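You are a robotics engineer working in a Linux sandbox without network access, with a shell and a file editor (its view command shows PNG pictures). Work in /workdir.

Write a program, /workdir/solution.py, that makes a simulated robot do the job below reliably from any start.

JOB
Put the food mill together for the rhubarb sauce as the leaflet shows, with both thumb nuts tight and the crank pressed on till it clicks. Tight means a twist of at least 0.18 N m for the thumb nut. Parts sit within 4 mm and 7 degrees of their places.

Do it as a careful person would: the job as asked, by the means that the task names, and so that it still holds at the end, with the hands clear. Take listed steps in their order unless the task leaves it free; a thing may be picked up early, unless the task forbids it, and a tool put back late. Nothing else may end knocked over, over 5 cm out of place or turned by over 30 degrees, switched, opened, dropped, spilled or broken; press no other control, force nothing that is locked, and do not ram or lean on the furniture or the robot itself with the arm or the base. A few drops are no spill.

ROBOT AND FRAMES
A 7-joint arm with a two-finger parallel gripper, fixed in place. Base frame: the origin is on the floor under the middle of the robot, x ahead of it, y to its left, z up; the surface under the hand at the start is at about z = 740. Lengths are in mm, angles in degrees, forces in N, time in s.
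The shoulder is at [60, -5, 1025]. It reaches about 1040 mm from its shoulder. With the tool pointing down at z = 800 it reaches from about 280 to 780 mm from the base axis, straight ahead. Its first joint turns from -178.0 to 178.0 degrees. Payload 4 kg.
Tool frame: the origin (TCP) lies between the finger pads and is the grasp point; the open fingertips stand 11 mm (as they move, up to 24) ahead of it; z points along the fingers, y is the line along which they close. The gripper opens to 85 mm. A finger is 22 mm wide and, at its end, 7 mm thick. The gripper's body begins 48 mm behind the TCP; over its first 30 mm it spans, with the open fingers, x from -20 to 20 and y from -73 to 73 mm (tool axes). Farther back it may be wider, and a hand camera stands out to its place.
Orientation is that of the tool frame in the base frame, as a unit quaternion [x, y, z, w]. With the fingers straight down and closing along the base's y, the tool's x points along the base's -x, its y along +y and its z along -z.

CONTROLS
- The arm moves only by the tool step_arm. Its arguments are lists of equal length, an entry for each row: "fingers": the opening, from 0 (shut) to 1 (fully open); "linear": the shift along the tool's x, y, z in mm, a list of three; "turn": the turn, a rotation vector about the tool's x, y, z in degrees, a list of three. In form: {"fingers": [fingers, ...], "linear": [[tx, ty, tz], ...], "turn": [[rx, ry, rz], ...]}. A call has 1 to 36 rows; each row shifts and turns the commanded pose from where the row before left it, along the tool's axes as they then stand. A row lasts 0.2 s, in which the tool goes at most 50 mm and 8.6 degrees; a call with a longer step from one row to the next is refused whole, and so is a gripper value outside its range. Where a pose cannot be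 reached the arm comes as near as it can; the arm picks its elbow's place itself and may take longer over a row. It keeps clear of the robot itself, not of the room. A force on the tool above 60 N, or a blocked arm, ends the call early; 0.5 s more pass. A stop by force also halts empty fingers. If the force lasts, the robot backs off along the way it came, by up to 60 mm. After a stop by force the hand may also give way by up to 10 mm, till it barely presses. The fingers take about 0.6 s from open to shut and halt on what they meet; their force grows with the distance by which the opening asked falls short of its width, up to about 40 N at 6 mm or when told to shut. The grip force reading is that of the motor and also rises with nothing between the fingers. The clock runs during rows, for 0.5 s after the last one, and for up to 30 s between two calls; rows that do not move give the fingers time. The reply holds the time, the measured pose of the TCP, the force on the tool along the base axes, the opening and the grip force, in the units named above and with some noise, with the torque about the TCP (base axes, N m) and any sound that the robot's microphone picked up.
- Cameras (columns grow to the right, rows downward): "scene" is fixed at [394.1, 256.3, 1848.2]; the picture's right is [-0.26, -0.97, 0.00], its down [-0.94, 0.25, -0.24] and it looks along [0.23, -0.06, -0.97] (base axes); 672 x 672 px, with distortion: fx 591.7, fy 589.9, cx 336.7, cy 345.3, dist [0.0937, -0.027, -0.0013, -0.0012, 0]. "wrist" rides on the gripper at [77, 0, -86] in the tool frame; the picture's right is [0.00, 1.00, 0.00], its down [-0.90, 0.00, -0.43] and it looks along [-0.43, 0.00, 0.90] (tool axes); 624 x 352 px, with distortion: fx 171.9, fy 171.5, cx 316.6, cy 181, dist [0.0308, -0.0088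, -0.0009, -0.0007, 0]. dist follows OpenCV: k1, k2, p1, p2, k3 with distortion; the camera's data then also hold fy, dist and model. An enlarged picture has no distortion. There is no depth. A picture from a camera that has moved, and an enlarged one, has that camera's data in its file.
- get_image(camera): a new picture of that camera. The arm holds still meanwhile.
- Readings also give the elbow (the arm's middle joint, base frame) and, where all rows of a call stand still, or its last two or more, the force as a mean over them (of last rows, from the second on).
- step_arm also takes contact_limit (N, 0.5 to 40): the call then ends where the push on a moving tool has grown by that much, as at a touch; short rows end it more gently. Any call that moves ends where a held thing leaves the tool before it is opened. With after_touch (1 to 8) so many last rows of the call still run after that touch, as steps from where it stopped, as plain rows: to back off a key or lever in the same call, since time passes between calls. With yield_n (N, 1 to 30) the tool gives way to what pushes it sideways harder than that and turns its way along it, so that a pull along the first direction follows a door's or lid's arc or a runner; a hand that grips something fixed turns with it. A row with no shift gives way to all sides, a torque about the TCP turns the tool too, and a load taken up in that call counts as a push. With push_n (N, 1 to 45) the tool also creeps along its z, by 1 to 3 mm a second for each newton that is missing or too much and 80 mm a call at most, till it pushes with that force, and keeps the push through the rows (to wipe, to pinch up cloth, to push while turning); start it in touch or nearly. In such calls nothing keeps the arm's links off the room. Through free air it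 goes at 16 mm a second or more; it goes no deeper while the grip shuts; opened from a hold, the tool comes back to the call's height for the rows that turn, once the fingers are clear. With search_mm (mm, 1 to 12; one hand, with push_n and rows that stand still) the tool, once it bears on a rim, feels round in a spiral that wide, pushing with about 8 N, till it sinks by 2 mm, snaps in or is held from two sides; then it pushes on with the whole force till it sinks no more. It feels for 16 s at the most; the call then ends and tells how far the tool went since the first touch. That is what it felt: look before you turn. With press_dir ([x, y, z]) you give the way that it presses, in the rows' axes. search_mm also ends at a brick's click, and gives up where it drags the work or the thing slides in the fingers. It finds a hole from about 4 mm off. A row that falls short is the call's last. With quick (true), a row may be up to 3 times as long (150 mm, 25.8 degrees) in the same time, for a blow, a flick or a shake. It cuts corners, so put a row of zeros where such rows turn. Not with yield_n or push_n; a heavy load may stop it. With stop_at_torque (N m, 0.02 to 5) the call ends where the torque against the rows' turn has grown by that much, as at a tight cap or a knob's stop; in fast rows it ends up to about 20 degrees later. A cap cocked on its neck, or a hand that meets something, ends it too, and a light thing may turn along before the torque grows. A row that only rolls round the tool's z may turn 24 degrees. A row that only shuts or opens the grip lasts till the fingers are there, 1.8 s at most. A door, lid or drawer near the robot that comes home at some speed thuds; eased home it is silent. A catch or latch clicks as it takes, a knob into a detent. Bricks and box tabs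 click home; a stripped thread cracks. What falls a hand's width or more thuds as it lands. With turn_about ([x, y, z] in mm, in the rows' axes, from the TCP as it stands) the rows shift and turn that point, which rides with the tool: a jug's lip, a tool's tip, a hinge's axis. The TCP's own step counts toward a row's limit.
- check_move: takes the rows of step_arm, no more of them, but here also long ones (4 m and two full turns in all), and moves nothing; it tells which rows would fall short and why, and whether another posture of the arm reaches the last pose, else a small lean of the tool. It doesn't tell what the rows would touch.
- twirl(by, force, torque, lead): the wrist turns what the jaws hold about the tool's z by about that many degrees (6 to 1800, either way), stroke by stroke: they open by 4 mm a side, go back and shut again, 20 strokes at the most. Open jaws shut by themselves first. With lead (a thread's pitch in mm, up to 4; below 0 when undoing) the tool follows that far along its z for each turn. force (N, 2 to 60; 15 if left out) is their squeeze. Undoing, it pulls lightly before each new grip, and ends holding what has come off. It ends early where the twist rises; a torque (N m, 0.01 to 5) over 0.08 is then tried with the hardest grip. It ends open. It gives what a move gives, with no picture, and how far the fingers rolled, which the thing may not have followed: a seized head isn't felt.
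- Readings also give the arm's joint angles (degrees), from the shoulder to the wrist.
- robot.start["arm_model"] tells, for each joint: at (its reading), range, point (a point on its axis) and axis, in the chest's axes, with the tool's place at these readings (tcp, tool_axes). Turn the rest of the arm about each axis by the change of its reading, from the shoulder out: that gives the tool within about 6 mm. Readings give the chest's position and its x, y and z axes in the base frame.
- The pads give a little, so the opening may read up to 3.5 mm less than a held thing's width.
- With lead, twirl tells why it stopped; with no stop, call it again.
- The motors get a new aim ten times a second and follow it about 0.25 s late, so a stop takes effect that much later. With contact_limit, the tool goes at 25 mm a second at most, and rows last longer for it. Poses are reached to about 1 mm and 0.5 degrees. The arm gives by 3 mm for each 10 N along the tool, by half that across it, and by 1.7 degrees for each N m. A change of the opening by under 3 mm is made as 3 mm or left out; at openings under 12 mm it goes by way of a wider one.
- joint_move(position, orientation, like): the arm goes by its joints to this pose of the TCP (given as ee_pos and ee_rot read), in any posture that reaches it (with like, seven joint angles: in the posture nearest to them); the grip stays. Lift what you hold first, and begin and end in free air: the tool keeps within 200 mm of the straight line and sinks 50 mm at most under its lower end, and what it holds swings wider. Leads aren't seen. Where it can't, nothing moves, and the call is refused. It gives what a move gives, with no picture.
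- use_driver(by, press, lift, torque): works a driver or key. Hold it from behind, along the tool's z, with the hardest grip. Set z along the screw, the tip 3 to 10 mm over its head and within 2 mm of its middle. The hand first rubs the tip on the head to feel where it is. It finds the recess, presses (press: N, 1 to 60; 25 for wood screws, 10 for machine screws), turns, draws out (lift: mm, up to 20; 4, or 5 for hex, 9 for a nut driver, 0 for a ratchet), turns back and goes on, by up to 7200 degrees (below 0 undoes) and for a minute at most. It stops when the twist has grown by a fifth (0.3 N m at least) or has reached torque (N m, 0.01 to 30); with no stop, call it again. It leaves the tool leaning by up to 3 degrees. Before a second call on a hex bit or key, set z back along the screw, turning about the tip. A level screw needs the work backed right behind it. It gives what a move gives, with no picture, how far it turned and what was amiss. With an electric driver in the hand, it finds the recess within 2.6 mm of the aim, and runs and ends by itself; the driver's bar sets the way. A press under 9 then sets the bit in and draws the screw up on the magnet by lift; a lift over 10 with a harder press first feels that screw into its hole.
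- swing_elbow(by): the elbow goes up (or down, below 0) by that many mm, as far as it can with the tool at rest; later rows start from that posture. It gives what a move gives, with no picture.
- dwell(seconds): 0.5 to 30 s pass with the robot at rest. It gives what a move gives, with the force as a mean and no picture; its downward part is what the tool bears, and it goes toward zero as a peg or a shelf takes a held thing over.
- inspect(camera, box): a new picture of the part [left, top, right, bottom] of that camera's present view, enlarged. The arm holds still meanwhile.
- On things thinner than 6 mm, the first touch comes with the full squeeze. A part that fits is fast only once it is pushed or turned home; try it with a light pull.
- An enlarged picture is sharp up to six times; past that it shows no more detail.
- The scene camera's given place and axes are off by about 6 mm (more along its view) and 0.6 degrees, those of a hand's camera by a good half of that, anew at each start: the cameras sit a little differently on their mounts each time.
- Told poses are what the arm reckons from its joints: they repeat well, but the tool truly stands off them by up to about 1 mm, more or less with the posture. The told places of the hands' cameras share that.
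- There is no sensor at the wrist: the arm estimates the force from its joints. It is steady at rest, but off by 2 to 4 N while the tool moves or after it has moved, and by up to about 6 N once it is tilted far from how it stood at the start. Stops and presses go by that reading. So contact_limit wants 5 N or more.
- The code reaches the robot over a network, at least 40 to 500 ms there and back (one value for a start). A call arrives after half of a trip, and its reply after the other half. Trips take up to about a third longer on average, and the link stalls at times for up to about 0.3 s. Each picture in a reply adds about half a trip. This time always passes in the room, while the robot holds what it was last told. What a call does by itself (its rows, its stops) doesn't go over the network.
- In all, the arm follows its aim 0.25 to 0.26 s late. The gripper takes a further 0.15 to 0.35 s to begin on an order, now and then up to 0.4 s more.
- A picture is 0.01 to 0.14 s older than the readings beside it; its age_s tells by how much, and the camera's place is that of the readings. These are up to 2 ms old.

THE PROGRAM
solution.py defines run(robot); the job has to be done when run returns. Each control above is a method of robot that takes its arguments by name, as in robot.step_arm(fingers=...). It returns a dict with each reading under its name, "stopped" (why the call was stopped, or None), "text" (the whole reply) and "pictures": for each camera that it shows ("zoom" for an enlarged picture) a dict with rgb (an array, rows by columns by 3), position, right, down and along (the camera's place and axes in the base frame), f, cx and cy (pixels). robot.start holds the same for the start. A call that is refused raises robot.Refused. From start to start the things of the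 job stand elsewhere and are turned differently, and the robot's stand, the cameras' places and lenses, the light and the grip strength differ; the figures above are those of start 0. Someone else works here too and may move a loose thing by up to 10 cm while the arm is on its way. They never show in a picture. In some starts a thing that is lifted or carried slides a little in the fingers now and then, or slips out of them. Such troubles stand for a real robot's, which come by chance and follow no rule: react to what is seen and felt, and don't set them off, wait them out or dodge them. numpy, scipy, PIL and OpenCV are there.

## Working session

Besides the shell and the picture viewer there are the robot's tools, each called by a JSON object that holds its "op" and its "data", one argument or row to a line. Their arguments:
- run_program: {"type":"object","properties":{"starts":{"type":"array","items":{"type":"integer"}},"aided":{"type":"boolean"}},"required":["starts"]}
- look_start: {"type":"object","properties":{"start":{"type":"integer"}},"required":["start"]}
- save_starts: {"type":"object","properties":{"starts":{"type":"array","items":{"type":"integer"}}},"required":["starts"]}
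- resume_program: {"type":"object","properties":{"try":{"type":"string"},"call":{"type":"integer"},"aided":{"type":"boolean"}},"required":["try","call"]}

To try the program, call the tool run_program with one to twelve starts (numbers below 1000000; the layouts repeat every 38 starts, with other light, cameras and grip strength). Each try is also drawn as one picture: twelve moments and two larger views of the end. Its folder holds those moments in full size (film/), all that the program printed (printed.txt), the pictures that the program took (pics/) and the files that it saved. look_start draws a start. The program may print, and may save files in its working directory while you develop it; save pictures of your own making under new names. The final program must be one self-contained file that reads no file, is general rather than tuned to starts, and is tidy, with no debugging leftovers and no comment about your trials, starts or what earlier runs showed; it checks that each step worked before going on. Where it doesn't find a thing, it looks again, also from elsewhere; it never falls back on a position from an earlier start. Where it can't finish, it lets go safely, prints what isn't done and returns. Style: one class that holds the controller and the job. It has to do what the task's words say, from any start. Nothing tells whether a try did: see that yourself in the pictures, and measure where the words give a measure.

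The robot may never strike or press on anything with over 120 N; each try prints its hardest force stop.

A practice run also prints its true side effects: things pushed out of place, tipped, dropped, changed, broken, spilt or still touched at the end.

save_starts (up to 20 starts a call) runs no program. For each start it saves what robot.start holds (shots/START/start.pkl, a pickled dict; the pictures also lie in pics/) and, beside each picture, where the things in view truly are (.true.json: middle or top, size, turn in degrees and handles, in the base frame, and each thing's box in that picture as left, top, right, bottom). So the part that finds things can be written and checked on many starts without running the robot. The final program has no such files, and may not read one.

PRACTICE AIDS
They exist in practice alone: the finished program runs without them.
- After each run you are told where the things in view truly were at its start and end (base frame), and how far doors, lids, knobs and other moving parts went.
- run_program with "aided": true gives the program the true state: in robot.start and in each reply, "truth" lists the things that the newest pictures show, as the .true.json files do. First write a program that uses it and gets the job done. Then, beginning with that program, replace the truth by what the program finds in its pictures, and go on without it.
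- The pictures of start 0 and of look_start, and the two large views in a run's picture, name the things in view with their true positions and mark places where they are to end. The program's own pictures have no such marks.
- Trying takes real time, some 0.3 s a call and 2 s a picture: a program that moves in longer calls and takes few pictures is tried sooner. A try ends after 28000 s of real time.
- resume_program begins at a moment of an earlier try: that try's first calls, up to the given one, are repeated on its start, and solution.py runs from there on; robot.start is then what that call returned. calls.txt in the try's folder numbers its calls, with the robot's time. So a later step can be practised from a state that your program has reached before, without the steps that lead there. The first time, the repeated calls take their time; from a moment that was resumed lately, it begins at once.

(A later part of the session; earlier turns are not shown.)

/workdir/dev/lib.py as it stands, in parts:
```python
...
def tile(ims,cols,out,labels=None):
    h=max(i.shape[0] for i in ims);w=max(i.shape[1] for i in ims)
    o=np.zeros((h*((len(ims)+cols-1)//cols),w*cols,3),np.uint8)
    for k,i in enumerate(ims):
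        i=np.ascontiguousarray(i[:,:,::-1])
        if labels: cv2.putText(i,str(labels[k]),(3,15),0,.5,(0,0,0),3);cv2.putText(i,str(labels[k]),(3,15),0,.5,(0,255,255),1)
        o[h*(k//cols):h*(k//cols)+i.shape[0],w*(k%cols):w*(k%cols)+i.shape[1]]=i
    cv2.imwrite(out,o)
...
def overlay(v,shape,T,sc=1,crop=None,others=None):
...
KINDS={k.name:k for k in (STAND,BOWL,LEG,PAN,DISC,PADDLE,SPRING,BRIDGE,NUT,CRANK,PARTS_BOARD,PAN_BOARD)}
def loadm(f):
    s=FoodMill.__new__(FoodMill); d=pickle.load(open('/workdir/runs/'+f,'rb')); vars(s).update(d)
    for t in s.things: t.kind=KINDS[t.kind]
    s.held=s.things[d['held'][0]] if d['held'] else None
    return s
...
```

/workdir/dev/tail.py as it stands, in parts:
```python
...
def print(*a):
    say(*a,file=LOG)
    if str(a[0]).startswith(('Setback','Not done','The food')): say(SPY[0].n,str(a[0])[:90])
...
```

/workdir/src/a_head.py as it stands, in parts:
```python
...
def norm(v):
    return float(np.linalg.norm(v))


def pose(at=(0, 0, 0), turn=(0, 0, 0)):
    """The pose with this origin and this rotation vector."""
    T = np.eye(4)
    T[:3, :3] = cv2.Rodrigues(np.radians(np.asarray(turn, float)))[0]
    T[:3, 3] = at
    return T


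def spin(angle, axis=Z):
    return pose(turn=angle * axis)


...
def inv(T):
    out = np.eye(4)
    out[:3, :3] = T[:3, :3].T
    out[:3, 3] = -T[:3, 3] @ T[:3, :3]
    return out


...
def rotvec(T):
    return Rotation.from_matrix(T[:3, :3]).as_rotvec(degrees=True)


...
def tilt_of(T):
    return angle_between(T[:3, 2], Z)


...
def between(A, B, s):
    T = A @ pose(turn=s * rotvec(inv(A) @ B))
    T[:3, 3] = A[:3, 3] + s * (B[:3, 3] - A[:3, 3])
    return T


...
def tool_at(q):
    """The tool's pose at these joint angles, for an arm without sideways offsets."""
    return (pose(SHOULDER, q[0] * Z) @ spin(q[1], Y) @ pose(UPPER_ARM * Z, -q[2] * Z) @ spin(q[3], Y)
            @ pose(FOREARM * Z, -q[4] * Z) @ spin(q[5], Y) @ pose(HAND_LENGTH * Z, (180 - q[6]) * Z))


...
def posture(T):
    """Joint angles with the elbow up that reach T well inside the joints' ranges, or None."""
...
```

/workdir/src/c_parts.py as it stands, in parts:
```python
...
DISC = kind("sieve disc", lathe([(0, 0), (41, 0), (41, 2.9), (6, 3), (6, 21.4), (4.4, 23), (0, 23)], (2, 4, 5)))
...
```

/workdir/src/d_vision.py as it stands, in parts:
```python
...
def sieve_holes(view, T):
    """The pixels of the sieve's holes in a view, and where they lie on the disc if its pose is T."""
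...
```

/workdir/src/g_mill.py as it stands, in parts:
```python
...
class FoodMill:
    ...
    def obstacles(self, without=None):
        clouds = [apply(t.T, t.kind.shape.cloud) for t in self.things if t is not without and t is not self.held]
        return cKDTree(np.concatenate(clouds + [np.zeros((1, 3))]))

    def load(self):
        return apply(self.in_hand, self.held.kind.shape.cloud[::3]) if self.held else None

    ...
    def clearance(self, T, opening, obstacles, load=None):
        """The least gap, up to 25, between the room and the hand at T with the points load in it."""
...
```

```bash
cd /workdir && awk '/#1374/{f=1} f' runs/016_start47/log.txt | grep -v '~1376' | cut -c1-170 | head -40; grep '~1376' runs/016_start47/log.txt | tail -2; python - <<'EOF'
import re,glob
for f in sorted(glob.glob('runs/016_start*/log.txt')):
    tot=0; done=False; cur=None
    for l in open(f):
        m=re.match(r'== begin (\d+)',l)
        if m and m.group(1)!=cur: cur=m.group(1); tot=120; done=0
        m=re.match(r'@(\d+) stroke (\d+) (\d+)',l)
        if m:
            tot+=int(m.group(2)); v=[float(x) for x in re.findall(r' [sd](-?[\d.]+)/',l)]
            if v[0]-v[-1]>0.05 and done<2: print(f[9:16],cur,'stroke',m.group(2),m.group(3),'total',tot,v); done+=1
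EOF
```

```text
  #1374 travel t2360 p[39.3,340.1,1059.9] F[1.4,-1.9,-0.1] w0.0 g35.4 q[87,5,-7,99,1,76,1]
@1391 survey stand 0.88 [515  95] t0; leaflet 0.92 [749  79] t1; board 0.87 [ 516 -187] t0; board 0.79 [508 418] t0; crank 0.81 [ 546 -274] t9;
== begin 11 crank call 1391 rt 2933 cpu 168
  #1392 travel t2383 p[527.7,-212.2,939.9] F[-0.2,-0.8,-1.0] w0.0 g34.9 q[-23,33,3,82,-2,66,-93]
  #1393 travel t2384 p[527.2,-211.4,875.4] F[1.5,-0.7,2.6] w0.0 g35.6 q[-26,37,-2,87,2,56,-96]
  #1396 travel t2389 p[579.8,-217.9,874.8] F[-1.1,-1.9,-0.7] w0.0 g35.4 q[-22,43,1,75,-1,62,-51]
@1398 measure crank share 0.52 at [ 546.1 -273.3  760. ] tilt 9.1 yaw -32.6 moved [2.5 4.9]  err [0.1 0.7 1. ] ttilt 162 tyaw 147
  #1399 travel t2400 p[40.1,339.8,1060.3] F[2.7,0.5,-2.1] w0.0 g35.0 q[87,5,-7,99,1,76,1]
@1416 survey stand 0.88 [515  95] t0; leaflet 0.92 [749  79] t1; board 0.87 [ 516 -187] t0; board 0.79 [508 418] t0; crank 0.83 [ 546 -274] t8;
  #1417 travel t2426 p[527.4,-211.7,939.8] F[-0.4,-0.5,0.6] w0.0 g35.5 q[-23,33,2,82,-1,66,-94]
  #1418 travel t2428 p[527.5,-211.5,874.6] F[0.1,-0.1,2.4] w0.0 g35.0 q[-25,37,-2,87,1,56,-96]
  #1421 travel t2433 p[580.0,-218.0,874.9] F[-1.8,-3.5,0.2] w0.0 g35.4 q[-22,43,1,75,0,62,-51]
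@1423 measure crank share 0.52 at [ 545.9 -273.4  760. ] tilt 9.1 yaw -32.5 moved [2.7 4.7]  err [-0.1  0.6  1. ] ttilt 162 tyaw 147
  #1424 travel t2447 p[39.7,340.2,1060.1] F[0.3,-1.0,0.0] w0.0 g35.5 q[88,5,-5,99,1,76,1]
  ~1426 truth new mill leg [563.0, 163.0, 798.0] -29.0 9
  ~1426 truth new mill pan [496.0, 181.0, 825.0] 139.0 46
  ~1426 truth new sieve disc [500.0, 171.0, 805.0] 64.0 46
  ~1426 truth new mill paddle [505.0, 197.0, 831.0] 152.0 44
  ~1426 truth new mill spring [505.0, 193.0, 826.0] 25.0 44
  ~1426 truth new mill bridge [507.0, 202.0, 838.0] -42.0 46
  ~1426 truth new thumb nut [557.0, 167.0, 880.0] -33.0 46
  ~1426 truth new thumb nut [458.0, 254.0, 811.0] 142.0 46
@1441 survey stand 0.88 [515  95] t0; leaflet 0.92 [749  79] t1; board 0.87 [ 516 -187] t0; board 0.77 [508 418] t0; crank 0.72 [534 174] t98;
  #1442 travel t2478 p[562.3,232.7,874.8] F[-1.7,-2.3,-1.8] w0.0 g35.4 q[25,42,1,78,-1,60,-94]
  #1445 travel t2483 p[509.8,235.6,875.3] F[0.7,-1.8,-1.8] w0.0 g34.4 q[29,36,2,89,-2,55,-141]
  ~1447 truth new thumb nut [551.0, 164.0, 882.0] -31.0 42
  ~1447 truth new thumb nut [451.0, 248.0, 811.0] 143.0 42
@1447 measure crank share 0.45 at [536.1 164.2 754.5] tilt 8.3 yaw 13.5 moved [ 10.5 161.8]  err [ -9.9 438.2  -4.5] ttilt 162 tyaw 147
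  #1448 travel t2498 p[39.9,339.6,1059.9] F[1.0,-1.7,1.3] w0.0 g36.0 q[88,5,-6,99,0,76,1]
@1465 survey stand 0.88 [515  95] t0; leaflet 0.92 [749  79] t1; board 0.87 [ 516 -187] t0; board 0.78 [508 418] t0; crank 0.83 [478 205] t99;
Setback: the crank is not where it seems to be
  #1466 rise t2515 p[39.7,339.9,1092.0] F[0.4,-2.7,0.0] w0.0 g35.2 q[87,4,-6,94,0,82,1]
== begin 11 crank call 1466 rt 3138 cpu 226
  #1467 travel t2519 p[450.8,263.7,874.4] F[-0.8,0.2,0.9] w0.0 g35.5 q[34,32,0,96,0,52,-53]
  #1470 travel t2524 p[430.4,232.2,870.6] F[0.2,-1.6,0.8] w0.0 g35.3 q[35,22,2,119,2,24,-98]
@1472 measure crank share 0.31 at [487.1 198.9 760.2] tilt 10.8 yaw 95.4 moved [ 11.6 175.8]  err [-58.9 472.9   1.2] ttilt 162 tyaw 147
  #1473 travel t2537 p[40.0,340.1,1060.4] F[-1.5,-1.4,0.5] w0.0 g35.6 q[85,5,-9,99,1,76,1]
@1490 survey stand 0.88 [515  95] t0; leaflet 0.92 [749  79] t1; board 0.87 [ 516 -187] t0; board 0.78 [508 418] t0; crank 0.81 [479 204] t98;
  #1491 travel t2556 p[417.8,226.4,874.2] F[1.1,-2.3,-1.4] w0.0 g35.4 q[32,27,0,106,0,47,-5]
  #1494 travel t2560 p[421.2,174.3,874.8] F[-1.2,-1.1,-1.0] w0.0 g35.5 q[26,25,1,110,0,45,-44]
  ~1376 truth new thumb nut [526.0, 179.0, 897.0] 84.0 0
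  ~1376 truth new mill crank [546.0, -274.0, 759.0] 147.0 162
start40 9 stroke 120 21 total 905 [0.06, 0.05, -0.02, -0.04]
start40 9 stroke 120 21 total 1565 [0.01, -0.03, -0.07, -0.09]
start43 9 stroke 110 21 total 2170 [0.28, 0.25, 0.14, 0.14]
start43 9 stroke 100 21 total 2270 [0.24, 0.2, 0.05, 0.04]
start43 10 stroke 120 21 total 2220 [0.16, 0.16, 0.04, 0.05]
start43 10 stroke 110 21 total 2330 [0.31, 0.26, 0.12, 0.12]
start46 9 stroke 120 21 total 1230 [0.01, -0.03, -0.06, -0.07]
start46 9 stroke 120 21 total 1890 [0.02, -0.02, -0.09, -0.09]
start47 9 stroke 120 21 total 240 [0.02, 0.02, -0.03, -0.04]
start47 9 stroke 110 21 total 705 [-0.25, -0.31, -0.34, -0.34]
start47 10 stroke 22 0 total 1749 [-0.04, -0.02, -0.04, -0.04, -0.09, -0.1, -0.11, -0.1]
start47 10 stroke 31 0 total 1833 [-0.03, -0.07, -0.06, -0.08, -0.13, -0.15, -0.14, -0.14]
```

```bash
cd /workdir && cat show.py dev/lib.py; ls runs/016_start47/v | grep -E '^03[45]'; python show.py 1 runs/016_start47/v/0349_mill_pan0.jpg runs/016_start47/v/0350_hold_bridge0.jpg
```

```text
exec(open('/workdir/dev/lib.py').read())
sc=float(sys.argv[1]); fs=sys.argv[2:]
tile([cv2.resize(cv2.imread(f)[:,:,::-1],None,fx=sc,fy=sc,interpolation=cv2.INTER_AREA) for f in fs],min(len(fs),int(1400/624/sc)),'/workdir/t.png',[f.split('/')[-1] for f in fs])
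import glob,pickle,json,sys,time
for _f in sorted(glob.glob('/workdir/src/*.py')): exec(compile(open(_f).read(),_f,'exec'))
np.set_printoptions(suppress=True,precision=2,linewidth=200)
def tile(ims,cols,out,labels=None):
    h=max(i.shape[0] for i in ims);w=max(i.shape[1] for i in ims)
    o=np.zeros((h*((len(ims)+cols-1)//cols),w*cols,3),np.uint8)
    for k,i in enumerate(ims):
        i=np.ascontiguousarray(i[:,:,::-1])
        if labels: cv2.putText(i,str(labels[k]),(3,15),0,.5,(0,0,0),3);cv2.putText(i,str(labels[k]),(3,15),0,.5,(0,255,255),1)
        o[h*(k//cols):h*(k//cols)+i.shape[0],w*(k%cols):w*(k%cols)+i.shape[1]]=i
    cv2.imwrite(out,o)
def mkview(pic,cam,mounts=None):
    T=pose(pic['position']); T[:3,:3]=np.c_[pic['right'],pic['down'],pic['along']]
    T=frame(T[:3,3],T[:3,1],T[:3,2])
    if mounts: T=T@mounts[cam]
    return Record(rgb=pic['rgb'],T=T,f=pic['f'],centre=np.array([pic['cx'],pic['cy']]),fields={},others=[],camera=cam,doubt=.3 if cam=='wrist' else 2)
def overlay(v,shape,T,sc=1,crop=None,others=None):
    im=cv2.resize(v.rgb,None,fx=sc,fy=sc,interpolation=cv2.INTER_CUBIC)
    _,px,_=outline_in(v,shape,T,v.others if others is None else others); px=(px+.5)*sc-.5
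    for u in np.round(px).astype(int):
        if 0<=u[0]<im.shape[1]-1 and 0<=u[1]<im.shape[0]-1:
            im[u[1],u[0]]=(0,255,0)
            if sc>1.2: cv2.circle(im,(int(u[0]),int(u[1])),1,(0,255,0),-1)
    if crop and len(px):
        lo=np.maximum(px.min(0)-crop,0).astype(int);hi=np.maximum((px.max(0)+crop).astype(int),lo+5); im=im[lo[1]:hi[1],lo[0]:hi[0]]
    return im
KINDS={k.name:k for k in (STAND,BOWL,LEG,PAN,DISC,PADDLE,SPRING,BRIDGE,NUT,CRANK,PARTS_BOARD,PAN_BOARD)}
def loadm(f):
    s=FoodMill.__new__(FoodMill); d=pickle.load(open('/workdir/runs/'+f,'rb')); vars(s).update(d)
    for t in s.things: t.kind=KINDS[t.kind]
    s.held=s.things[d['held'][0]] if d['held'] else None
    return s
def survey_data(f):
    d=pickle.load(open(f,'rb')); tiles=[mkview(p|dict(rgb=cv2.imdecode(p['rgb'],1)),'scene') for p in d['tiles']]
    names={t['name'] for t in d['truth']}
    return tiles,d['truth']+[t for t in d['start']['truth'] if t['name'] not in names]
0343_pre.pkl
0343_pre_bridge0.jpg
0345_hold.pkl
0345_hold_bridge0.jpg
0349_mill.pkl
0349_mill_pan0.jpg
0350_hold.pkl
0350_hold_bridge0.jpg
0359_mill.pkl
0359_mill_pan0.jpg
```

View /workdir/t.png

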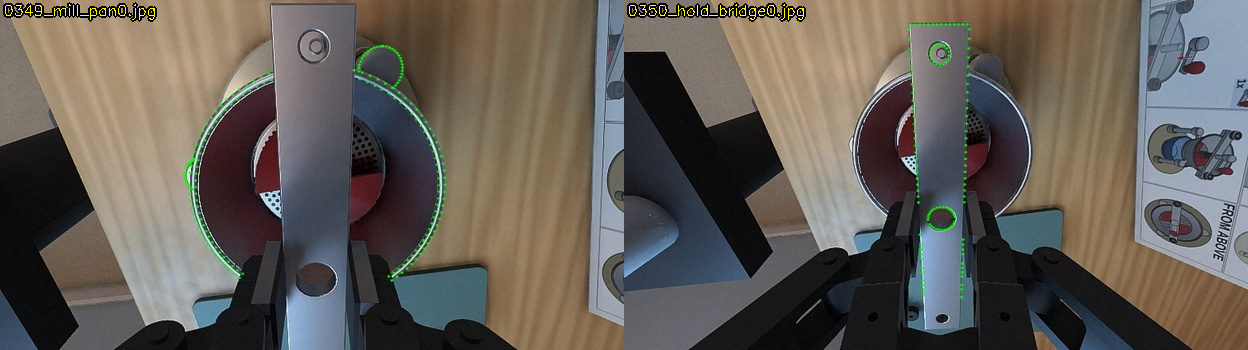

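```bash
cd /workdir && sed -i 's/CRANK,PARTS_BOARD,PAN_BOARD)}/CRANK,PARTS_BOARD,PAN_BOARD,LEAFLET)}/' dev/lib.py && cat >> dev/lib.py <<'EOF'
def unpack(v):
    return Record(**vars(v)|dict(rgb=cv2.imdecode(v.rgb,1),fields={}))
def loadfit(f):
    name,T0,T,tool,views,truth=pickle.load(open(f,'rb'))
    return KINDS[name],T0,T,tool,[unpack(v) for v in views],truth
EOF
python - <<'EOF'
exec(open('/workdir/dev/lib.py').read())
s=loadm('016_start47/state_1391.pkl'); ob=s.obstacles()
qa=np.array([-22,43,1,75,0,62,-51.]); 
for qb in (posture(pose([40, 340, 1060], 95 * Z) @ spin(180, X)),np.array([88,5,-5,99,1,76,1.])):
  print(qb)
  for u in np.arange(.15,.5,.05):
    T=tool_at(qa+u*(qb-qa)); print(round(u,2),T[:3,3],round(s.clearance(T,0,ob)))
EOF
sed -n '1398,1400p;1423,1425p' runs/016_start47/calls.txt; grep -A1 -B1 'travel.*left the tool' runs/01[56]*/log.txt | cut -c1-200 | grep '#'; grep REFUSED runs/01[56]*/log.txt | cut -c1-250
```

```text
[93.37  4.8  -0.   98.97  0.   76.23  1.63]
0.15 [595.28 -51.34 913.24] 25
0.2 [588.11   3.07 925.07] 25
0.25 [575.2   55.47 936.53] 25
0.3 [556.92 105.24 947.63] 24
0.35 [533.68 151.81 958.35] 25
0.4 [505.97 194.68 968.68] 25
0.45 [474.32 233.42 978.61] 25
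[88.  5. -5. 99.  1. 76.  1.]
0.15 [595.19 -53.13 912.91] 25
0.2 [588.24   0.73 924.64] 25
0.25 [575.67  52.64 936.03] 25
0.3 [557.82 101.99 947.05] 24
0.35 [535.1  148.24 957.7 ] 25
0.4 [507.97 190.89 967.97] 25
0.45 [476.95 229.51 977.85] 25
1398 2390.7 s inspect
1399 2400.2 s joint_move
1400 2401.5 s dwell
1423 2434.2 s inspect
1424 2447.2 s joint_move
1425 2448.4 s dwell
runs/015_start18/log.txt-  #REFUSED joint_move it found no way there; nothing moved [  -7.   62.    0.   66.   39.   85. -139.]
runs/015_start18/log.txt:  #1250 travel t2393 p[487.7,-374.2,814.7] F[0.3,-0.5,2.4] w0.0 g28.8 q[-47,44,-25,113,101,37,-10] stopped: the held thing left the tool; the commanded pose is now the m
runs/016_start47/log.txt:  #1372 travel t2352 p[500.6,-252.6,891.1] F[-2.2,-0.2,-1.0] w0.0 g34.9 q[-28,34,2,90,2,54,-32] stopped: the held thing left the tool; the commanded pose is now the m
runs/016_start48/log.txt:  #756 travel t1579 p[655.5,-112.2,810.9] F[1.2,0.0,0.7] w0.0 g26.7 q[-11,53,0,68,0,60,53] stopped: the held thing left the tool; the commanded pose is now the m
runs/015_start18/log.txt:  #REFUSED joint_move it found no way there; nothing moved [  -7.   62.    0.   66.   39.   85. -139.]
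```

```bash
cd /workdir && cat > dev/stats.py <<'EOF'
import re,glob,sys,collections,numpy as np
np.set_printoptions(suppress=True,precision=1,linewidth=200)
D=collections.defaultdict(list)
for f in sys.argv[1:]:
    rows=[]
    for l in open(f+'/log.txt'):
        m=re.match(r'@(\d+) (\w+) (.*) share ([\d.]+) at \[(.*?)\].* err \[(.*?)\]',l)
        if m: rows.append((m.group(2),m.group(3),float(m.group(4)),np.array(m.group(5).split(),float),np.array(m.group(6).split(),float)))
    st=[r for r in rows if r[1]=='stand']
    if not st: continue
    near=lambda r:np.linalg.norm(r[3][:2]-st[0][3][:2])<90
    b=np.median([r[4] for r in rows if r[0]=='measure' and near(r)],0); print(f[-12:],'bias',b,end='; ')
    for r in rows:
        if np.abs(r[4]).max()<20: D[r[0],r[1],'in' if near(r) else 'out'].append(np.r_[r[4]-b,r[2]])
print()
for k in sorted(D):
    a=np.array(D[k]); print(*k,len(a),'mean',a[:,:3].mean(0),'sd',a[:,:3].std(0),'max',np.abs(a[:,:3]).max(0),'share %.2f-%.2f'%(a[:,3].min(),a[:,3].max()))
EOF
python dev/stats.py runs/015_start18 runs/016_start*
```

```text
/015_start18 bias [-0.3 -0.7 -0.1]; /016_start38 bias [0.5 0.9 0.3]; /016_start39 bias [ 0.1 -0.2  0.6]; /016_start40 bias [0.2 0.2 0. ]; /016_start43 bias [0.  0.6 0.2]; /016_start46 bias [-0.6  1.3 -0.9]; /016_start47 bias [-0.6  0.5  0.2]; /016_start48 bias [-0.2  0.2  0.5]; 
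hold bowl in 8 mean [ 0.1 -0.1 -0.2] sd [0.4 0.4 0.5] max [1.1 0.7 1.4] share 0.91-0.96
hold bowl out 8 mean [ 0.1  0.  -0.6] sd [0.9 0.7 0.5] max [1.7 1.1 1.6] share 0.82-0.92
hold bridge in 10 mean [ 0.3 -0.2 -0.7] sd [0.3 0.5 0.6] max [0.9 1.1 1.6] share 0.78-0.88
hold bridge out 8 mean [ 0.1 -0.2 -0.6] sd [0.6 0.3 0.7] max [1.3 0.6 1.6] share 0.62-0.86
hold crank in 1 mean [ 0.5  0.4 -0.4] sd [0. 0. 0.] max [0.5 0.4 0.4] share 0.75-0.75
hold crank out 7 mean [ 0.1 -0.1  0.4] sd [1.  0.7 0.6] max [1.8 0.9 1.3] share 0.74-0.86
hold leg in 24 mean [ 0.2 -0.2  0.1] sd [0.4 0.4 0.6] max [0.8 0.9 1. ] share 0.79-0.93
hold leg out 24 mean [ 0.3 -0.2 -0.1] sd [0.4 0.4 0.4] max [1.1 0.7 0.8] share 0.75-0.93
hold paddle in 8 mean [ 0.2  0.  -0.2] sd [0.5 0.3 0.3] max [1.  0.6 0.5] share 0.80-0.91
hold paddle out 8 mean [ 0.4 -0.2 -0. ] sd [0.4 0.7 0.6] max [0.9 1.5 1. ] share 0.86-0.91
hold pan in 8 mean [ 0.   0.2 -0.1] sd [0.4 0.3 0.6] max [0.6 0.9 0.9] share 0.60-0.74
hold pan out 8 mean [ 0.2  0.1 -0.2] sd [0.6 0.7 0.7] max [1.3 1.3 1.2] share 0.65-0.72
hold sieve disc in 8 mean [ 0.1 -0.4 -0. ] sd [0.4 0.5 0.5] max [0.6 1.  1. ] share 0.82-0.91
hold sieve disc out 8 mean [ 0.2 -0.3  0.1] sd [0.3 0.3 0.6] max [0.6 0.8 1. ] share 0.84-0.93
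hold spring in 8 mean [ 0.1  0.1 -0.5] sd [0.5 0.4 0.9] max [0.9 1.  1.9] share 0.60-0.76
hold spring out 12 mean [ 0.1 -0.2 -0.4] sd [0.7 0.4 0.7] max [1.4 1.1 1.6] share 0.54-0.87
hold thumb nut in 8 mean [ 0.2 -0.1 -0.2] sd [0.5 0.3 0.6] max [1.1 0.5 1.3] share 0.84-0.91
hold thumb nut out 99 mean [ 0.1 -0.4 -0.4] sd [0.4 0.5 0.7] max [1.  1.6 1.9] share 0.72-0.94
measure bowl in 8 mean [ 0.1 -0.  -0.3] sd [0.4 0.3 0.2] max [0.6 0.5 0.7] share 0.95-0.98
measure bowl out 8 mean [ 0.1 -0.1 -0.3] sd [0.5 0.3 0.4] max [0.9 0.4 1.1] share 0.95-0.98
measure bridge in 8 mean [ 0.2 -0.1 -0.5] sd [0.3 0.4 0.2] max [0.7 0.6 0.7] share 0.76-0.85
measure bridge out 8 mean [ 0.5 -0.2 -0.4] sd [0.4 0.5 0.3] max [1.1 1.  0.7] share 0.83-0.92
measure crank in 1 mean [ 0.3 -0.4  1. ] sd [0. 0. 0.] max [0.3 0.4 1. ] share 0.78-0.78
measure crank out 17 mean [0.4 0.2 0.4] sd [0.5 0.4 0.4] max [1.2 1.4 0.8] share 0.48-0.88
measure leg in 24 mean [ 0.2 -0.1  0.4] sd [0.4 0.2 0.2] max [0.8 0.6 0.8] share 0.88-0.98
measure leg out 24 mean [ 0.4 -0.2  0.4] sd [0.4 0.4 0.3] max [1.1 0.9 1.2] share 0.82-0.90
measure paddle in 8 mean [ 0.  -0.1  0.5] sd [0.3 0.2 0.2] max [0.4 0.7 0.9] share 0.91-0.96
measure paddle out 8 mean [ 0.2 -0.2  0.4] sd [0.3 0.4 0.3] max [0.5 0.9 0.7] share 0.92-0.95
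measure pan in 8 mean [-0.   0.1 -0.3] sd [0.5 0.2 0.4] max [1.2 0.4 1.1] share 0.77-0.84
measure pan out 9 mean [ 0.1 -0.1 -0.3] sd [0.5 0.5 0.3] max [0.8 0.9 0.7] share 0.77-0.84
measure sieve disc in 8 mean [ 0.  -0.1  0.5] sd [0.4 0.3 0.3] max [0.8 0.5 1. ] share 0.85-0.93
measure sieve disc out 8 mean [0.2 0.1 0.4] sd [0.3 0.3 0.5] max [0.6 0.6 1. ] share 0.92-0.97
measure spring in 8 mean [-0.1  0.3 -0.9] sd [0.3 0.3 0.6] max [0.6 0.9 2.1] share 0.66-0.76
measure spring out 10 mean [ 0.3 -0.1 -0.4] sd [0.4 0.3 0.4] max [0.9 0.5 1.2] share 0.72-0.87
measure stand in 8 mean [ 0.1 -0.3 -0.2] sd [0.3 0.3 0.2] max [0.7 0.6 0.5] share 0.81-0.89
measure thumb nut in 20 mean [ 0.1 -0.  -0. ] sd [0.3 0.4 0.3] max [0.8 0.9 0.6] share 0.85-0.91
measure thumb nut out 61 mean [ 0.  -0.6 -0.6] sd [0.4 0.5 0.5] max [0.8 1.6 1.5] share 0.84-0.91
mill pan in 43 mean [ 0.1  0.  -0.2] sd [0.6 0.4 0.4] max [1.7 1.2 1.1] share 0.62-0.85
mill stand in 40 mean [ 0.1 -0.1 -0.2] sd [0.3 0.5 0.2] max [0.8 1.  0.5] share 0.51-0.90
pre bowl out 8 mean [ 0.2 -0.1 -0.3] sd [0.6 0.3 0.3] max [1.3 0.8 1. ] share 0.89-0.94
pre bridge out 8 mean [ 0.4 -0.1 -0.4] sd [0.4 0.4 0.3] max [1.  0.8 0.7] share 0.95-0.98
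pre crank out 5 mean [-0.4  0.2 -0.1] sd [0.8 0.6 0.3] max [1.3 0.9 0.6] share 0.70-0.83
pre leg out 24 mean [ 0.3 -0.   0.4] sd [0.4 0.3 0.3] max [0.8 0.7 1.2] share 0.84-0.91
pre paddle out 8 mean [ 0.3 -0.2  0.4] sd [0.2 0.4 0.3] max [0.7 0.8 0.7] share 0.91-0.95
pre pan out 9 mean [ 0.1 -0.2 -0.2] sd [0.7 0.6 0.3] max [1.3 0.9 0.7] share 0.66-0.75
pre sieve disc out 8 mean [0.2 0.  0.4] sd [0.3 0.3 0.5] max [0.7 0.7 1. ] share 0.92-0.97
pre spring out 10 mean [ 0.1 -0.3 -0.4] sd [0.5 0.4 0.4] max [0.8 1.1 1.2] share 0.75-0.88
pre thumb nut out 55 mean [ 0.1 -0.5 -0.7] sd [0.4 0.4 0.4] max [1.  1.1 1.5] share 0.80-0.92
take crank out 2 mean [ 0.4 -0.2  0.6] sd [0.1 0.  0.1] max [0.5 0.3 0.6] share 0.31-0.34
```

```bash
cd /workdir && python - <<'EOF'
exec(open('/workdir/dev/lib.py').read())
qa=np.array([-53,40,-33,133,132,36,35.]); qb=np.array([-30,51,-16.5,99.5,85.5,60.5,-52]); qs=np.array([-47,44,-25,113,101,37,-10.])
A,B,S=map(tool_at,(qa,qb,qs)); print(A[:3,3],B[:3,3],S[:3,3],posture(B))
for u in np.arange(.2,.9,.1):
    J=tool_at(qa+u*(qb-qa)); C=between(A,B,u)
    print(round(u,1),'joint',(J-S)[:3,3],round(norm(rotvec(inv(J)@S))),'cart',(C-S)[:3,3],round(norm(rotvec(inv(C)@S))))
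EOF
grep -E '#75[0-7] ' runs/016_start48/log.txt | cut -c1-150; grep -E '#7[23][0-9] travel' runs/016_start48/log.txt | cut -c1-150; ls runs/016_start47/film; grep -m3 -B3 -A3 'joint_move' runs/004_start18/printed.txt | head
```

```text
[ 459.19 -269.2   805.72] [ 493.81 -397.93  828.47] [ 487.7  -372.69  805.52] [-19.47  49.82   0.    99.5   77.89  49.64 -50.07]
0.2 joint [-10.44  57.77   3.67] 52 cart [-21.59  77.75   4.75] 54
0.3 joint [-4.39 38.01  5.85] 40 cart [-18.12  64.87   7.03] 42
0.4 joint [-0.01 20.64  8.25] 27 cart [-14.66  52.     9.3 ] 31
0.5 joint [ 2.95  5.85 10.8 ] 16 cart [-11.2   39.13  11.58] 21
0.6 joint [ 4.78 -6.2  13.43] 11 cart [-7.74 26.25 13.85] 16
0.7 joint [  5.74 -15.39  16.05] 18 cart [-4.28 13.38 16.13] 20
0.8 joint [  6.1  -21.65  18.57] 29 cart [-0.82  0.51 18.4 ] 30
  #752 take t1572 p[655.5,-112.0,777.1] F[0.8,-1.5,-0.2] w37.1 g0.0 q[-11,55,0,69,0,56,9] cont=9
  #753 set_fingers t1574 p[655.5,-111.9,777.6] F[0.8,-1.6,0.1] w24.0 g35.8 q[-11,55,0,69,0,56,9]
  #754 rise t1575 p[655.2,-111.8,809.8] F[1.3,-1.3,0.4] w24.0 g35.9 q[-11,53,0,68,0,59,9]
  #756 travel t1579 p[655.5,-112.2,810.9] F[1.2,0.0,0.7] w0.0 g26.7 q[-11,53,0,68,0,60,53] stopped: the held thing left the tool; the commanded pose i
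  #757 rise t1581 p[655.2,-112.4,843.4] F[0.7,0.2,1.0] w0.0 g26.8 q[-11,50,0,66,0,64,53]
  #721 travel t1496 p[608.3,-149.9,853.4] F[0.6,0.6,0.5] w37.1 g0.1 q[-16,45,0,75,0,60,95]
  #724 travel t1501 p[640.6,-169.9,853.0] F[0.0,-1.1,1.2] w37.1 g0.1 q[-17,50,0,65,0,65,51]
  #728 travel t1520 p[655.4,-112.4,822.8] F[0.0,-1.5,-1.1] w37.1 g0.0 q[-11,52,0,67,0,61,12]
  #735 travel t1534 p[655.7,-111.7,812.3] F[1.1,-1.6,1.2] w24.3 g35.6 q[-12,53,-2,67,2,60,99]
00_0s.png
01_86s.png
02_180s.png
03_284s.png
04_438s.png
05_683s.png
06_1048s.png
07_1290s.png
08_1593s.png
09_1959s.png
10_2406s.png
11_2852s.png
```

```bash
cd /workdir && for s in 39 40 43; do echo S$s; grep -v '^  #' runs/016_start$s/log.txt | grep -E 'survey|measure|==|take|pre' | tail -6 | cut -c1-260; done; grep -v '^  #' runs/016_start41/log.txt | head -4 | cut -c1-600; ls runs/016_start40/v | tail -12 | tr '\n' ' '
```

```text
S39
== begin 9 thumb nut call 384 rt 954 cpu 203
@390 measure thumb nut share 0.87 at [ 581.4 -183.   755.6] tilt 178.7 yaw -59.7 moved [0.3 1. ]  err [ 0.4 -1.   0.6] ttilt 180 tyaw 112
Setback: no way to take hold of the thumb nut
== begin 9 thumb nut call 391 rt 999 cpu 226
@397 measure thumb nut share 0.88 at [ 581.6 -182.7  755.7] tilt 178.7 yaw -63.1 moved [0.4 1.4]  err [ 0.6 -0.7  0.7] ttilt 180 tyaw 112
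Setback: no way to take hold of the thumb nut
S40
== begin 10 thumb nut call 816 rt 1648 cpu 233
@822 measure thumb nut share 0.61 at [543.  373.7 754.6] tilt 153.3 yaw -48.6 moved [1.2 4. ]  err [ -78.   238.7 -143.4] ttilt 0 tyaw -165
@826 take thumb nut share 0.40 at [543.2 374.  754.7] tilt 151.8 yaw -48.2 moved [0.3 0. ]  err [ -77.8  239.  -143.3] ttilt 0 tyaw -165
== begin 10 thumb nut call 827 rt 1688 cpu 250
@833 measure thumb nut share 0.61 at [543.1 374.  756.6] tilt 176.6 yaw -61.3 moved [ 1.9 31.3]  err [ -77.9  239.  -141.4] ttilt 0 tyaw -165
Setback: no way to take hold of the thumb nut
S43
== begin 11 crank call 1168 rt 2494 cpu 165
@1174 measure crank share 0.86 at [ 611.4 -274.4  751.7] tilt 103.4 yaw 17.1 moved [0.1 0.4]  err [0.4 0.6 0.7] ttilt 103 tyaw 17
Setback: no way to take hold of the crank
== begin 11 crank call 1175 rt 2506 cpu 171
@1181 measure crank share 0.88 at [ 611.2 -274.4  751.6] tilt 103.7 yaw 17.1 moved [0.2 0.3]  err [0.2 0.6 0.6] ttilt 103 tyaw 17
Setback: no way to take hold of the crank
@15 survey leaflet 0.70 [782  87] t1; board 0.74 [529 -98] t0; board 0.58 [557 423] t0; stand 0.60 [617 158] t0; pan 0.79 [668 501] t1; bowl 0.49 [452 493] t1; disc 0.64 [555 -24] t7; bridge 0.61 [644 -93] t0; paddle 1.28 [402 -23] t1; leg 0.86 [439 333] t0; leg 0.85 [488 330] t0; leg 0.85 [538 326] t1; crank 1.21 [ 479 -121] t82; spring 0.90 [ 609 -214] t80; nut 1.25 [ 591 -120] t1; nut 0.93 [490 -96] t74;
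  ~19 truth new food mill leaflet [901.0, 90.0, 873.0] -80.0 0
  ~31 truth new mill pan board [570.0, 413.0, 751.0] -93.0 0
@ cal None
0811_measure_nut0.jpg 0811_measure_nut1.jpg 0815_take.pkl 0815_take_nut0.jpg 0822_measure.pkl 0822_measure_nut0.jpg 0822_measure_nut1.jpg 0826_take.pkl 0826_take_nut0.jpg 0833_measure.pkl 0833_measure_nut0.jpg 0833_measure_nut1.jpg 
```

```bash
cd /workdir && grep -h survey runs/016_start{38,39,40,43,46,47,48}/log.txt | grep -o 'spring.*' | cut -c1-120;  grep -E 'measure thumb' runs/016_start40/log.txt | tail -6 | cut -c1-130; python - <<'EOF'
exec(open('/workdir/dev/lib.py').read())
f=sorted(glob.glob('runs/016_start41/v/*_cal.pkl'))[0]
vs,T=pickle.load(open(f,'rb')); vs=[(unpack(v),P) for v,P in vs]
ims=[cv2.resize(overlay(v,DISC.shape,P),(416,235) if v.camera=='wrist' else (235,235)) for v,P in vs]
ims+=[cv2.resize(cv2.imread(g)[:,:,::-1],(416,235)) for g in ('runs/016_start40/v/0822_measure_nut0.jpg','runs/016_start39/v/0397_measure_nut0.jpg')]
tile(ims,3,'t.png')
for v,P in vs: print(P[:3,3],tilt_of(P),len(sieve_holes(v,P)[0]))
EOF
```

```text
spring 0.95 [ 629 -191] t27; nut 1.27 [ 625 -244] t16; nut 1.25 [ 763 -270] t84;
spring 0.96 [ 609 -190] t4; nut 1.25 [ 606 -243] t16; nut 1.24 [ 742 -269] t84;
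spring 0.92 [ 563 -212] t48; nut 1.23 [ 579 -150] t3; nut 1.04 [ 604 -203] t1;
spring 0.92 [ 570 -202] t47; nut 1.24 [ 585 -140] t6; nut 1.02 [ 611 -192] t8;
spring 1.03 [ 478 -110] t92; nut 1.28 [ 573 -176] t16; nut 0.82 [547 607] t66;
spring 1.06 [ 468 -123] t92; nut 1.29 [ 563 -189] t16; nut 0.79 [524 594] t112;
spring 0.92 [ 424 -198] t43; nut 1.30 [ 602 -109] t0; nut 1.16 [ 544 -258] t44;
spring 0.88 [ 414 -205] t74; nut 1.30 [ 590 -111] t1; nut 1.17 [ 531 -260] t44;
spring 0.93 [ 719 -188] t5; nut 1.28 [ 652 -317] t15; nut 1.17 [ 726 -306] t3;
spring 0.95 [ 713 -182] t4; nut 1.26 [ 648 -310] t17; nut 1.13 [ 721 -298] t2;
spring 0.92 [ 334 -305] t90; nut 1.23 [ 414 -240] t13; nut 1.23 [ 347 -220] t46;
spring 0.91 [ 339 -292] t88; nut 1.24 [ 419 -227] t14; nut 1.24 [ 353 -208] t48;
spring 0.86 [ 659 -160] t6; nut 1.22 [679  75] t4; nut 1.18 [ 594 -173] t4;
spring 0.89 [ 646 -187] t43; nut 1.21 [669  49] t2; nut 1.17 [ 581 -199] t3;
@790 measure thumb nut share 0.62 at [542.4 373.3 755.3] tilt 173.8 yaw -179.7 moved [ 2.3 13.1]  err [ -78.6  238.3 -142.7] ttilt
@797 measure thumb nut share 0.63 at [543.  374.  754.3] tilt 151.8 yaw -86.9 moved [ 1.3 33.8]  err [ -78.   239.  -143.7] ttilt 
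@804 measure thumb nut share 0.62 at [542.2 373.5 757.1] tilt 172.8 yaw 177.1 moved [ 3.  27.1]  err [ -78.8  238.5 -140.9] ttilt 
@811 measure thumb nut share 0.60 at [543.3 374.2 755.6] tilt 150.0 yaw -63.0 moved [ 2.  29.9]  err [ -77.7  239.2 -142.4] ttilt 
@822 measure thumb nut share 0.61 at [543.  373.7 754.6] tilt 153.3 yaw -48.6 moved [1.2 4. ]  err [ -78.   238.7 -143.4] ttilt 0 
@833 measure thumb nut share 0.61 at [543.1 374.  756.6] tilt 176.6 yaw -61.3 moved [ 1.9 31.3]  err [ -77.9  239.  -141.4] ttilt 
[554.64 -23.03 748.2 ] 7.360165352753876 226
[580.21 -43.08 748.62] 7.750382075468543 220
[585.35 -48.03 748.58] 7.92879124350839 247
[584.   -50.71 749.18] 2.7901041562526676 271
[578.88 -54.7  750.4 ] 0.877793463706294 265
[575.27 -53.02 749.17] 3.797709378111998 267
[575.04 -48.04 749.1 ] 4.610190332623194 273
```

View /workdir/t.png

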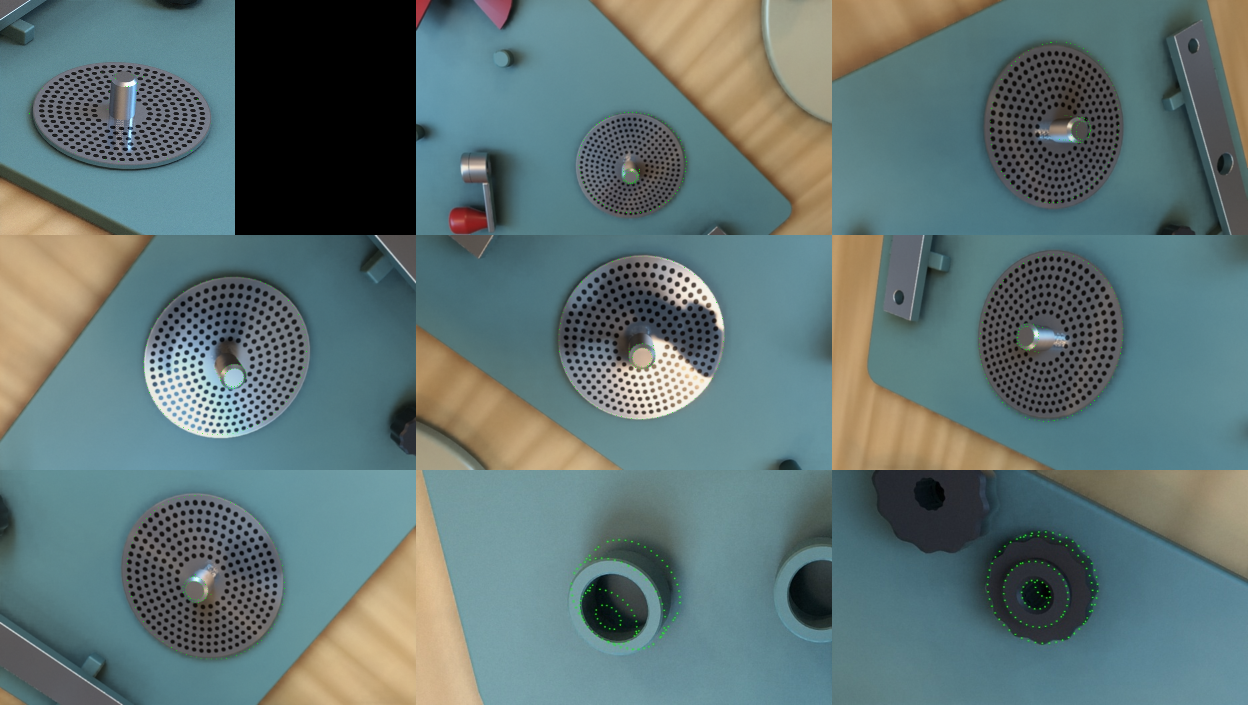

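```bash
cd /workdir && python - <<'EOF'
import re,glob
for f in sorted(glob.glob('runs/016_start*/log.txt')):
    tot=0; cur=None
    for l in open(f):
        m=re.match(r'== begin (\d+)',l)
        if m and m.group(1)!=cur:
            cur=m.group(1); tot=120
        m=re.match(r'@(\d+) stroke (\d+) (\d+) took (\S+)',l)
        if m:
            if tot==120: print('\n'+f[9:16],cur,end=': ')
            tot+=int(m.group(2)); v=[float(x) for x in re.findall(r' [sd](-?[\d.]+)/',l)]
            d=v[1]-v[-1]; c=d-(d-float(m.group(4)))/1000
            if abs(d)>0.035 or abs(c)>.035: print(f"{tot}{'F' if m.group(3)=='0' else ''}:{100*d:.0f}/{100*c:.0f}",end=' ')
            else: print('.',end='')
EOF
echo; grep -E '#4(6[0-9]|7[0-9]|8[0-9]|9[0-4]) (twist|set_f)' runs/016_start46/log.txt | cut -c1-110; grep -E 'stroke.*\[\(' runs/016_start4[60]/log.txt | cut -c15-100 | sed 's/log.txt//' | awk 'NR%3==0'
```

```text
start40 9: .....320F:-7/-7 .....455F:5/5 ...905:9/9 .....1565:6/6 .........1800F:5/5 ...1959F:5/5 ...
start43 9: .................................2170:11/11 2270:16/16 2390:13/13 2500:21/21 .2720:14/14 2830:17/17 .3050:12/12 3160:17/17 .3380:18/18 3490:18/18 .3600F:4/4 .3629F:12/12 3648F:18/18 .3679F:8/8 3699F:26/26 
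start43 10: ..................2220:11/11 2330:14/14 2430:17/17 2440F:14/14 2453F:16/16 2469F:8/8 2488F:16/16 2510F:23/23 2535F:26/26 2563F:32/32 2594F:30/30 2608F:16/16 2625F:15/15 2645F:8/8 
start46 9: .........1230:4/4 1340:4/4 1440:-6/-6 ...1890:7/4 2000:8/6 2100:-4/-6 2220:8/2 2340:27/26 2450:14/13 2550:5/5 2670:4/3 2780:27/25 2880:13/11 3000:9/8 ..3330:14/12 3440:11/10 .3660:14/14 .3870:16/15 3990:10/8 4110:6/6 4220:5/4 4320:17/17 4440:19/17 ....4980:15/14 
start47 9: 240:6/6 ........438F:-4/-4 .595:4/4 .......1106:4/4 1216:4/4 ........1651F:-6/-6 ............2205F:14/14 2222F:29/29 2242F:40/40 
start47 10: ..450:4/4 ..........1115F:-7/-7 1143F:4/4 ........1394F:-4/-4 ..1478F:-6/-6 ......1727F:5/5 1749F:8/8 ..1833F:7/7 .1904F:6/6 .....
  #460 set_fingers t866 p[717.3,168.6,917.4] F[0.8,-1.3,1.1] w37.2 g0.1 q[28,54,29,48,-16,74,-43]
  #462 twist t871 p[719.1,163.8,917.9] F[1.0,-2.4,1.8] w37.2 g0.3 q[9,55,-2,44,-8,77,66]
  #463 set_fingers t872 p[718.7,163.3,917.9] F[2.1,-2.3,1.7] w25.6 g18.1 q[9,54,-2,44,-8,77,66]
  #464 twist t876 p[716.1,169.1,917.2] F[1.1,-0.5,0.5] w25.6 g19.0 q[28,53,27,51,-16,72,-33]
  #466 set_fingers t878 p[716.4,168.7,917.2] F[1.3,-0.5,0.3] w36.8 g0.1 q[27,53,27,51,-16,72,-33]
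  #468 twist t883 p[717.9,163.4,917.4] F[0.7,-2.0,-0.1] w36.8 g0.2 q[10,54,-1,45,-8,77,67]
  #469 set_fingers t884 p[718.4,163.1,917.6] F[2.5,-2.3,1.4] w25.6 g19.5 q[10,54,-1,44,-8,77,66]
  #470 twist t888 p[716.3,170.7,917.6] F[1.7,0.0,0.6] w25.6 g19.2 q[29,56,31,45,-17,78,-53]
  #472 set_fingers t890 p[716.1,169.1,917.6] F[0.7,-2.0,-0.6] w36.8 g0.2 q[29,56,31,46,-17,77,-53]
  #474 twist t895 p[717.3,163.4,917.4] F[0.1,-1.5,0.5] w36.8 g0.2 q[9,54,-2,45,-7,77,66]
  #475 set_fingers t897 p[717.6,162.3,917.9] F[2.4,-2.7,1.8] w24.4 g18.5 q[9,54,-2,45,-8,76,66]
  #476 twist t900 p[715.3,169.1,917.8] F[2.0,2.2,1.7] w23.6 g18.0 q[28,54,29,49,-17,74,-43]
  #478 set_fingers t903 p[715.1,167.7,917.5] F[-0.5,0.2,0.9] w37.2 g0.4 q[28,54,29,49,-17,74,-43]
  #480 twist t908 p[716.5,164.1,917.2] F[-0.4,-2.2,0.3] w37.2 g0.2 q[9,54,-2,45,-8,77,66]
  #481 set_fingers t910 p[717.0,162.9,917.7] F[1.7,-3.2,-0.3] w25.6 g18.6 q[9,54,-2,45,-8,76,66]
  #482 twist t914 p[713.7,168.4,917.5] F[1.6,-1.0,1.6] w25.6 g18.8 q[28,52,27,52,-16,71,-33]
  #484 set_fingers t916 p[713.7,167.9,917.2] F[1.2,-2.6,1.1] w36.8 g0.1 q[28,52,27,52,-16,71,-32]
  #486 twist t921 p[716.0,163.5,917.1] F[1.4,-2.7,-1.6] w36.8 g1.3 q[9,54,-3,45,-7,76,66]
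  #487 set_fingers t923 p[716.8,162.1,917.9] F[3.1,-3.4,-0.4] w25.6 g19.0 q[9,54,-3,45,-7,76,66]
  #488 twist t927 p[713.7,173.7,918.2] F[2.7,2.2,4.0] w24.0 g18.1 q[29,55,31,46,-18,77,-53]
  #490 set_fingers t930 p[713.9,174.6,917.7] F[1.3,-1.8,1.3] w37.2 g0.1 q[29,55,31,46,-18,77,-54]
  #492 twist t935 p[714.7,162.0,917.4] F[2.6,-4.7,1.8] w37.2 g0.1 q[8,54,-4,46,-6,76,66]
  #493 set_fingers t937 p[715.9,162.7,917.8] F[3.7,-3.8,2.7] w24.4 g17.5 q[8,54,-4,45,-6,76,66]
  #494 twist t938 p[713.1,164.2,916.7] F[1.1,-2.1,1.6] w30.0 g2.1 q[16,49,9,56,-11,66,22] stopped in row 6: th
40/:@488 stroke 31 0 took 0.31 [(886.0, 13.0), (902.0, -24.0)] s-0.15/-0.1 d-0.
40/:@708 stroke 10 0 took 0.13 [(886.0, 14.0), (898.0, -92.0)] s-0.17/0.0 d-0.2
```

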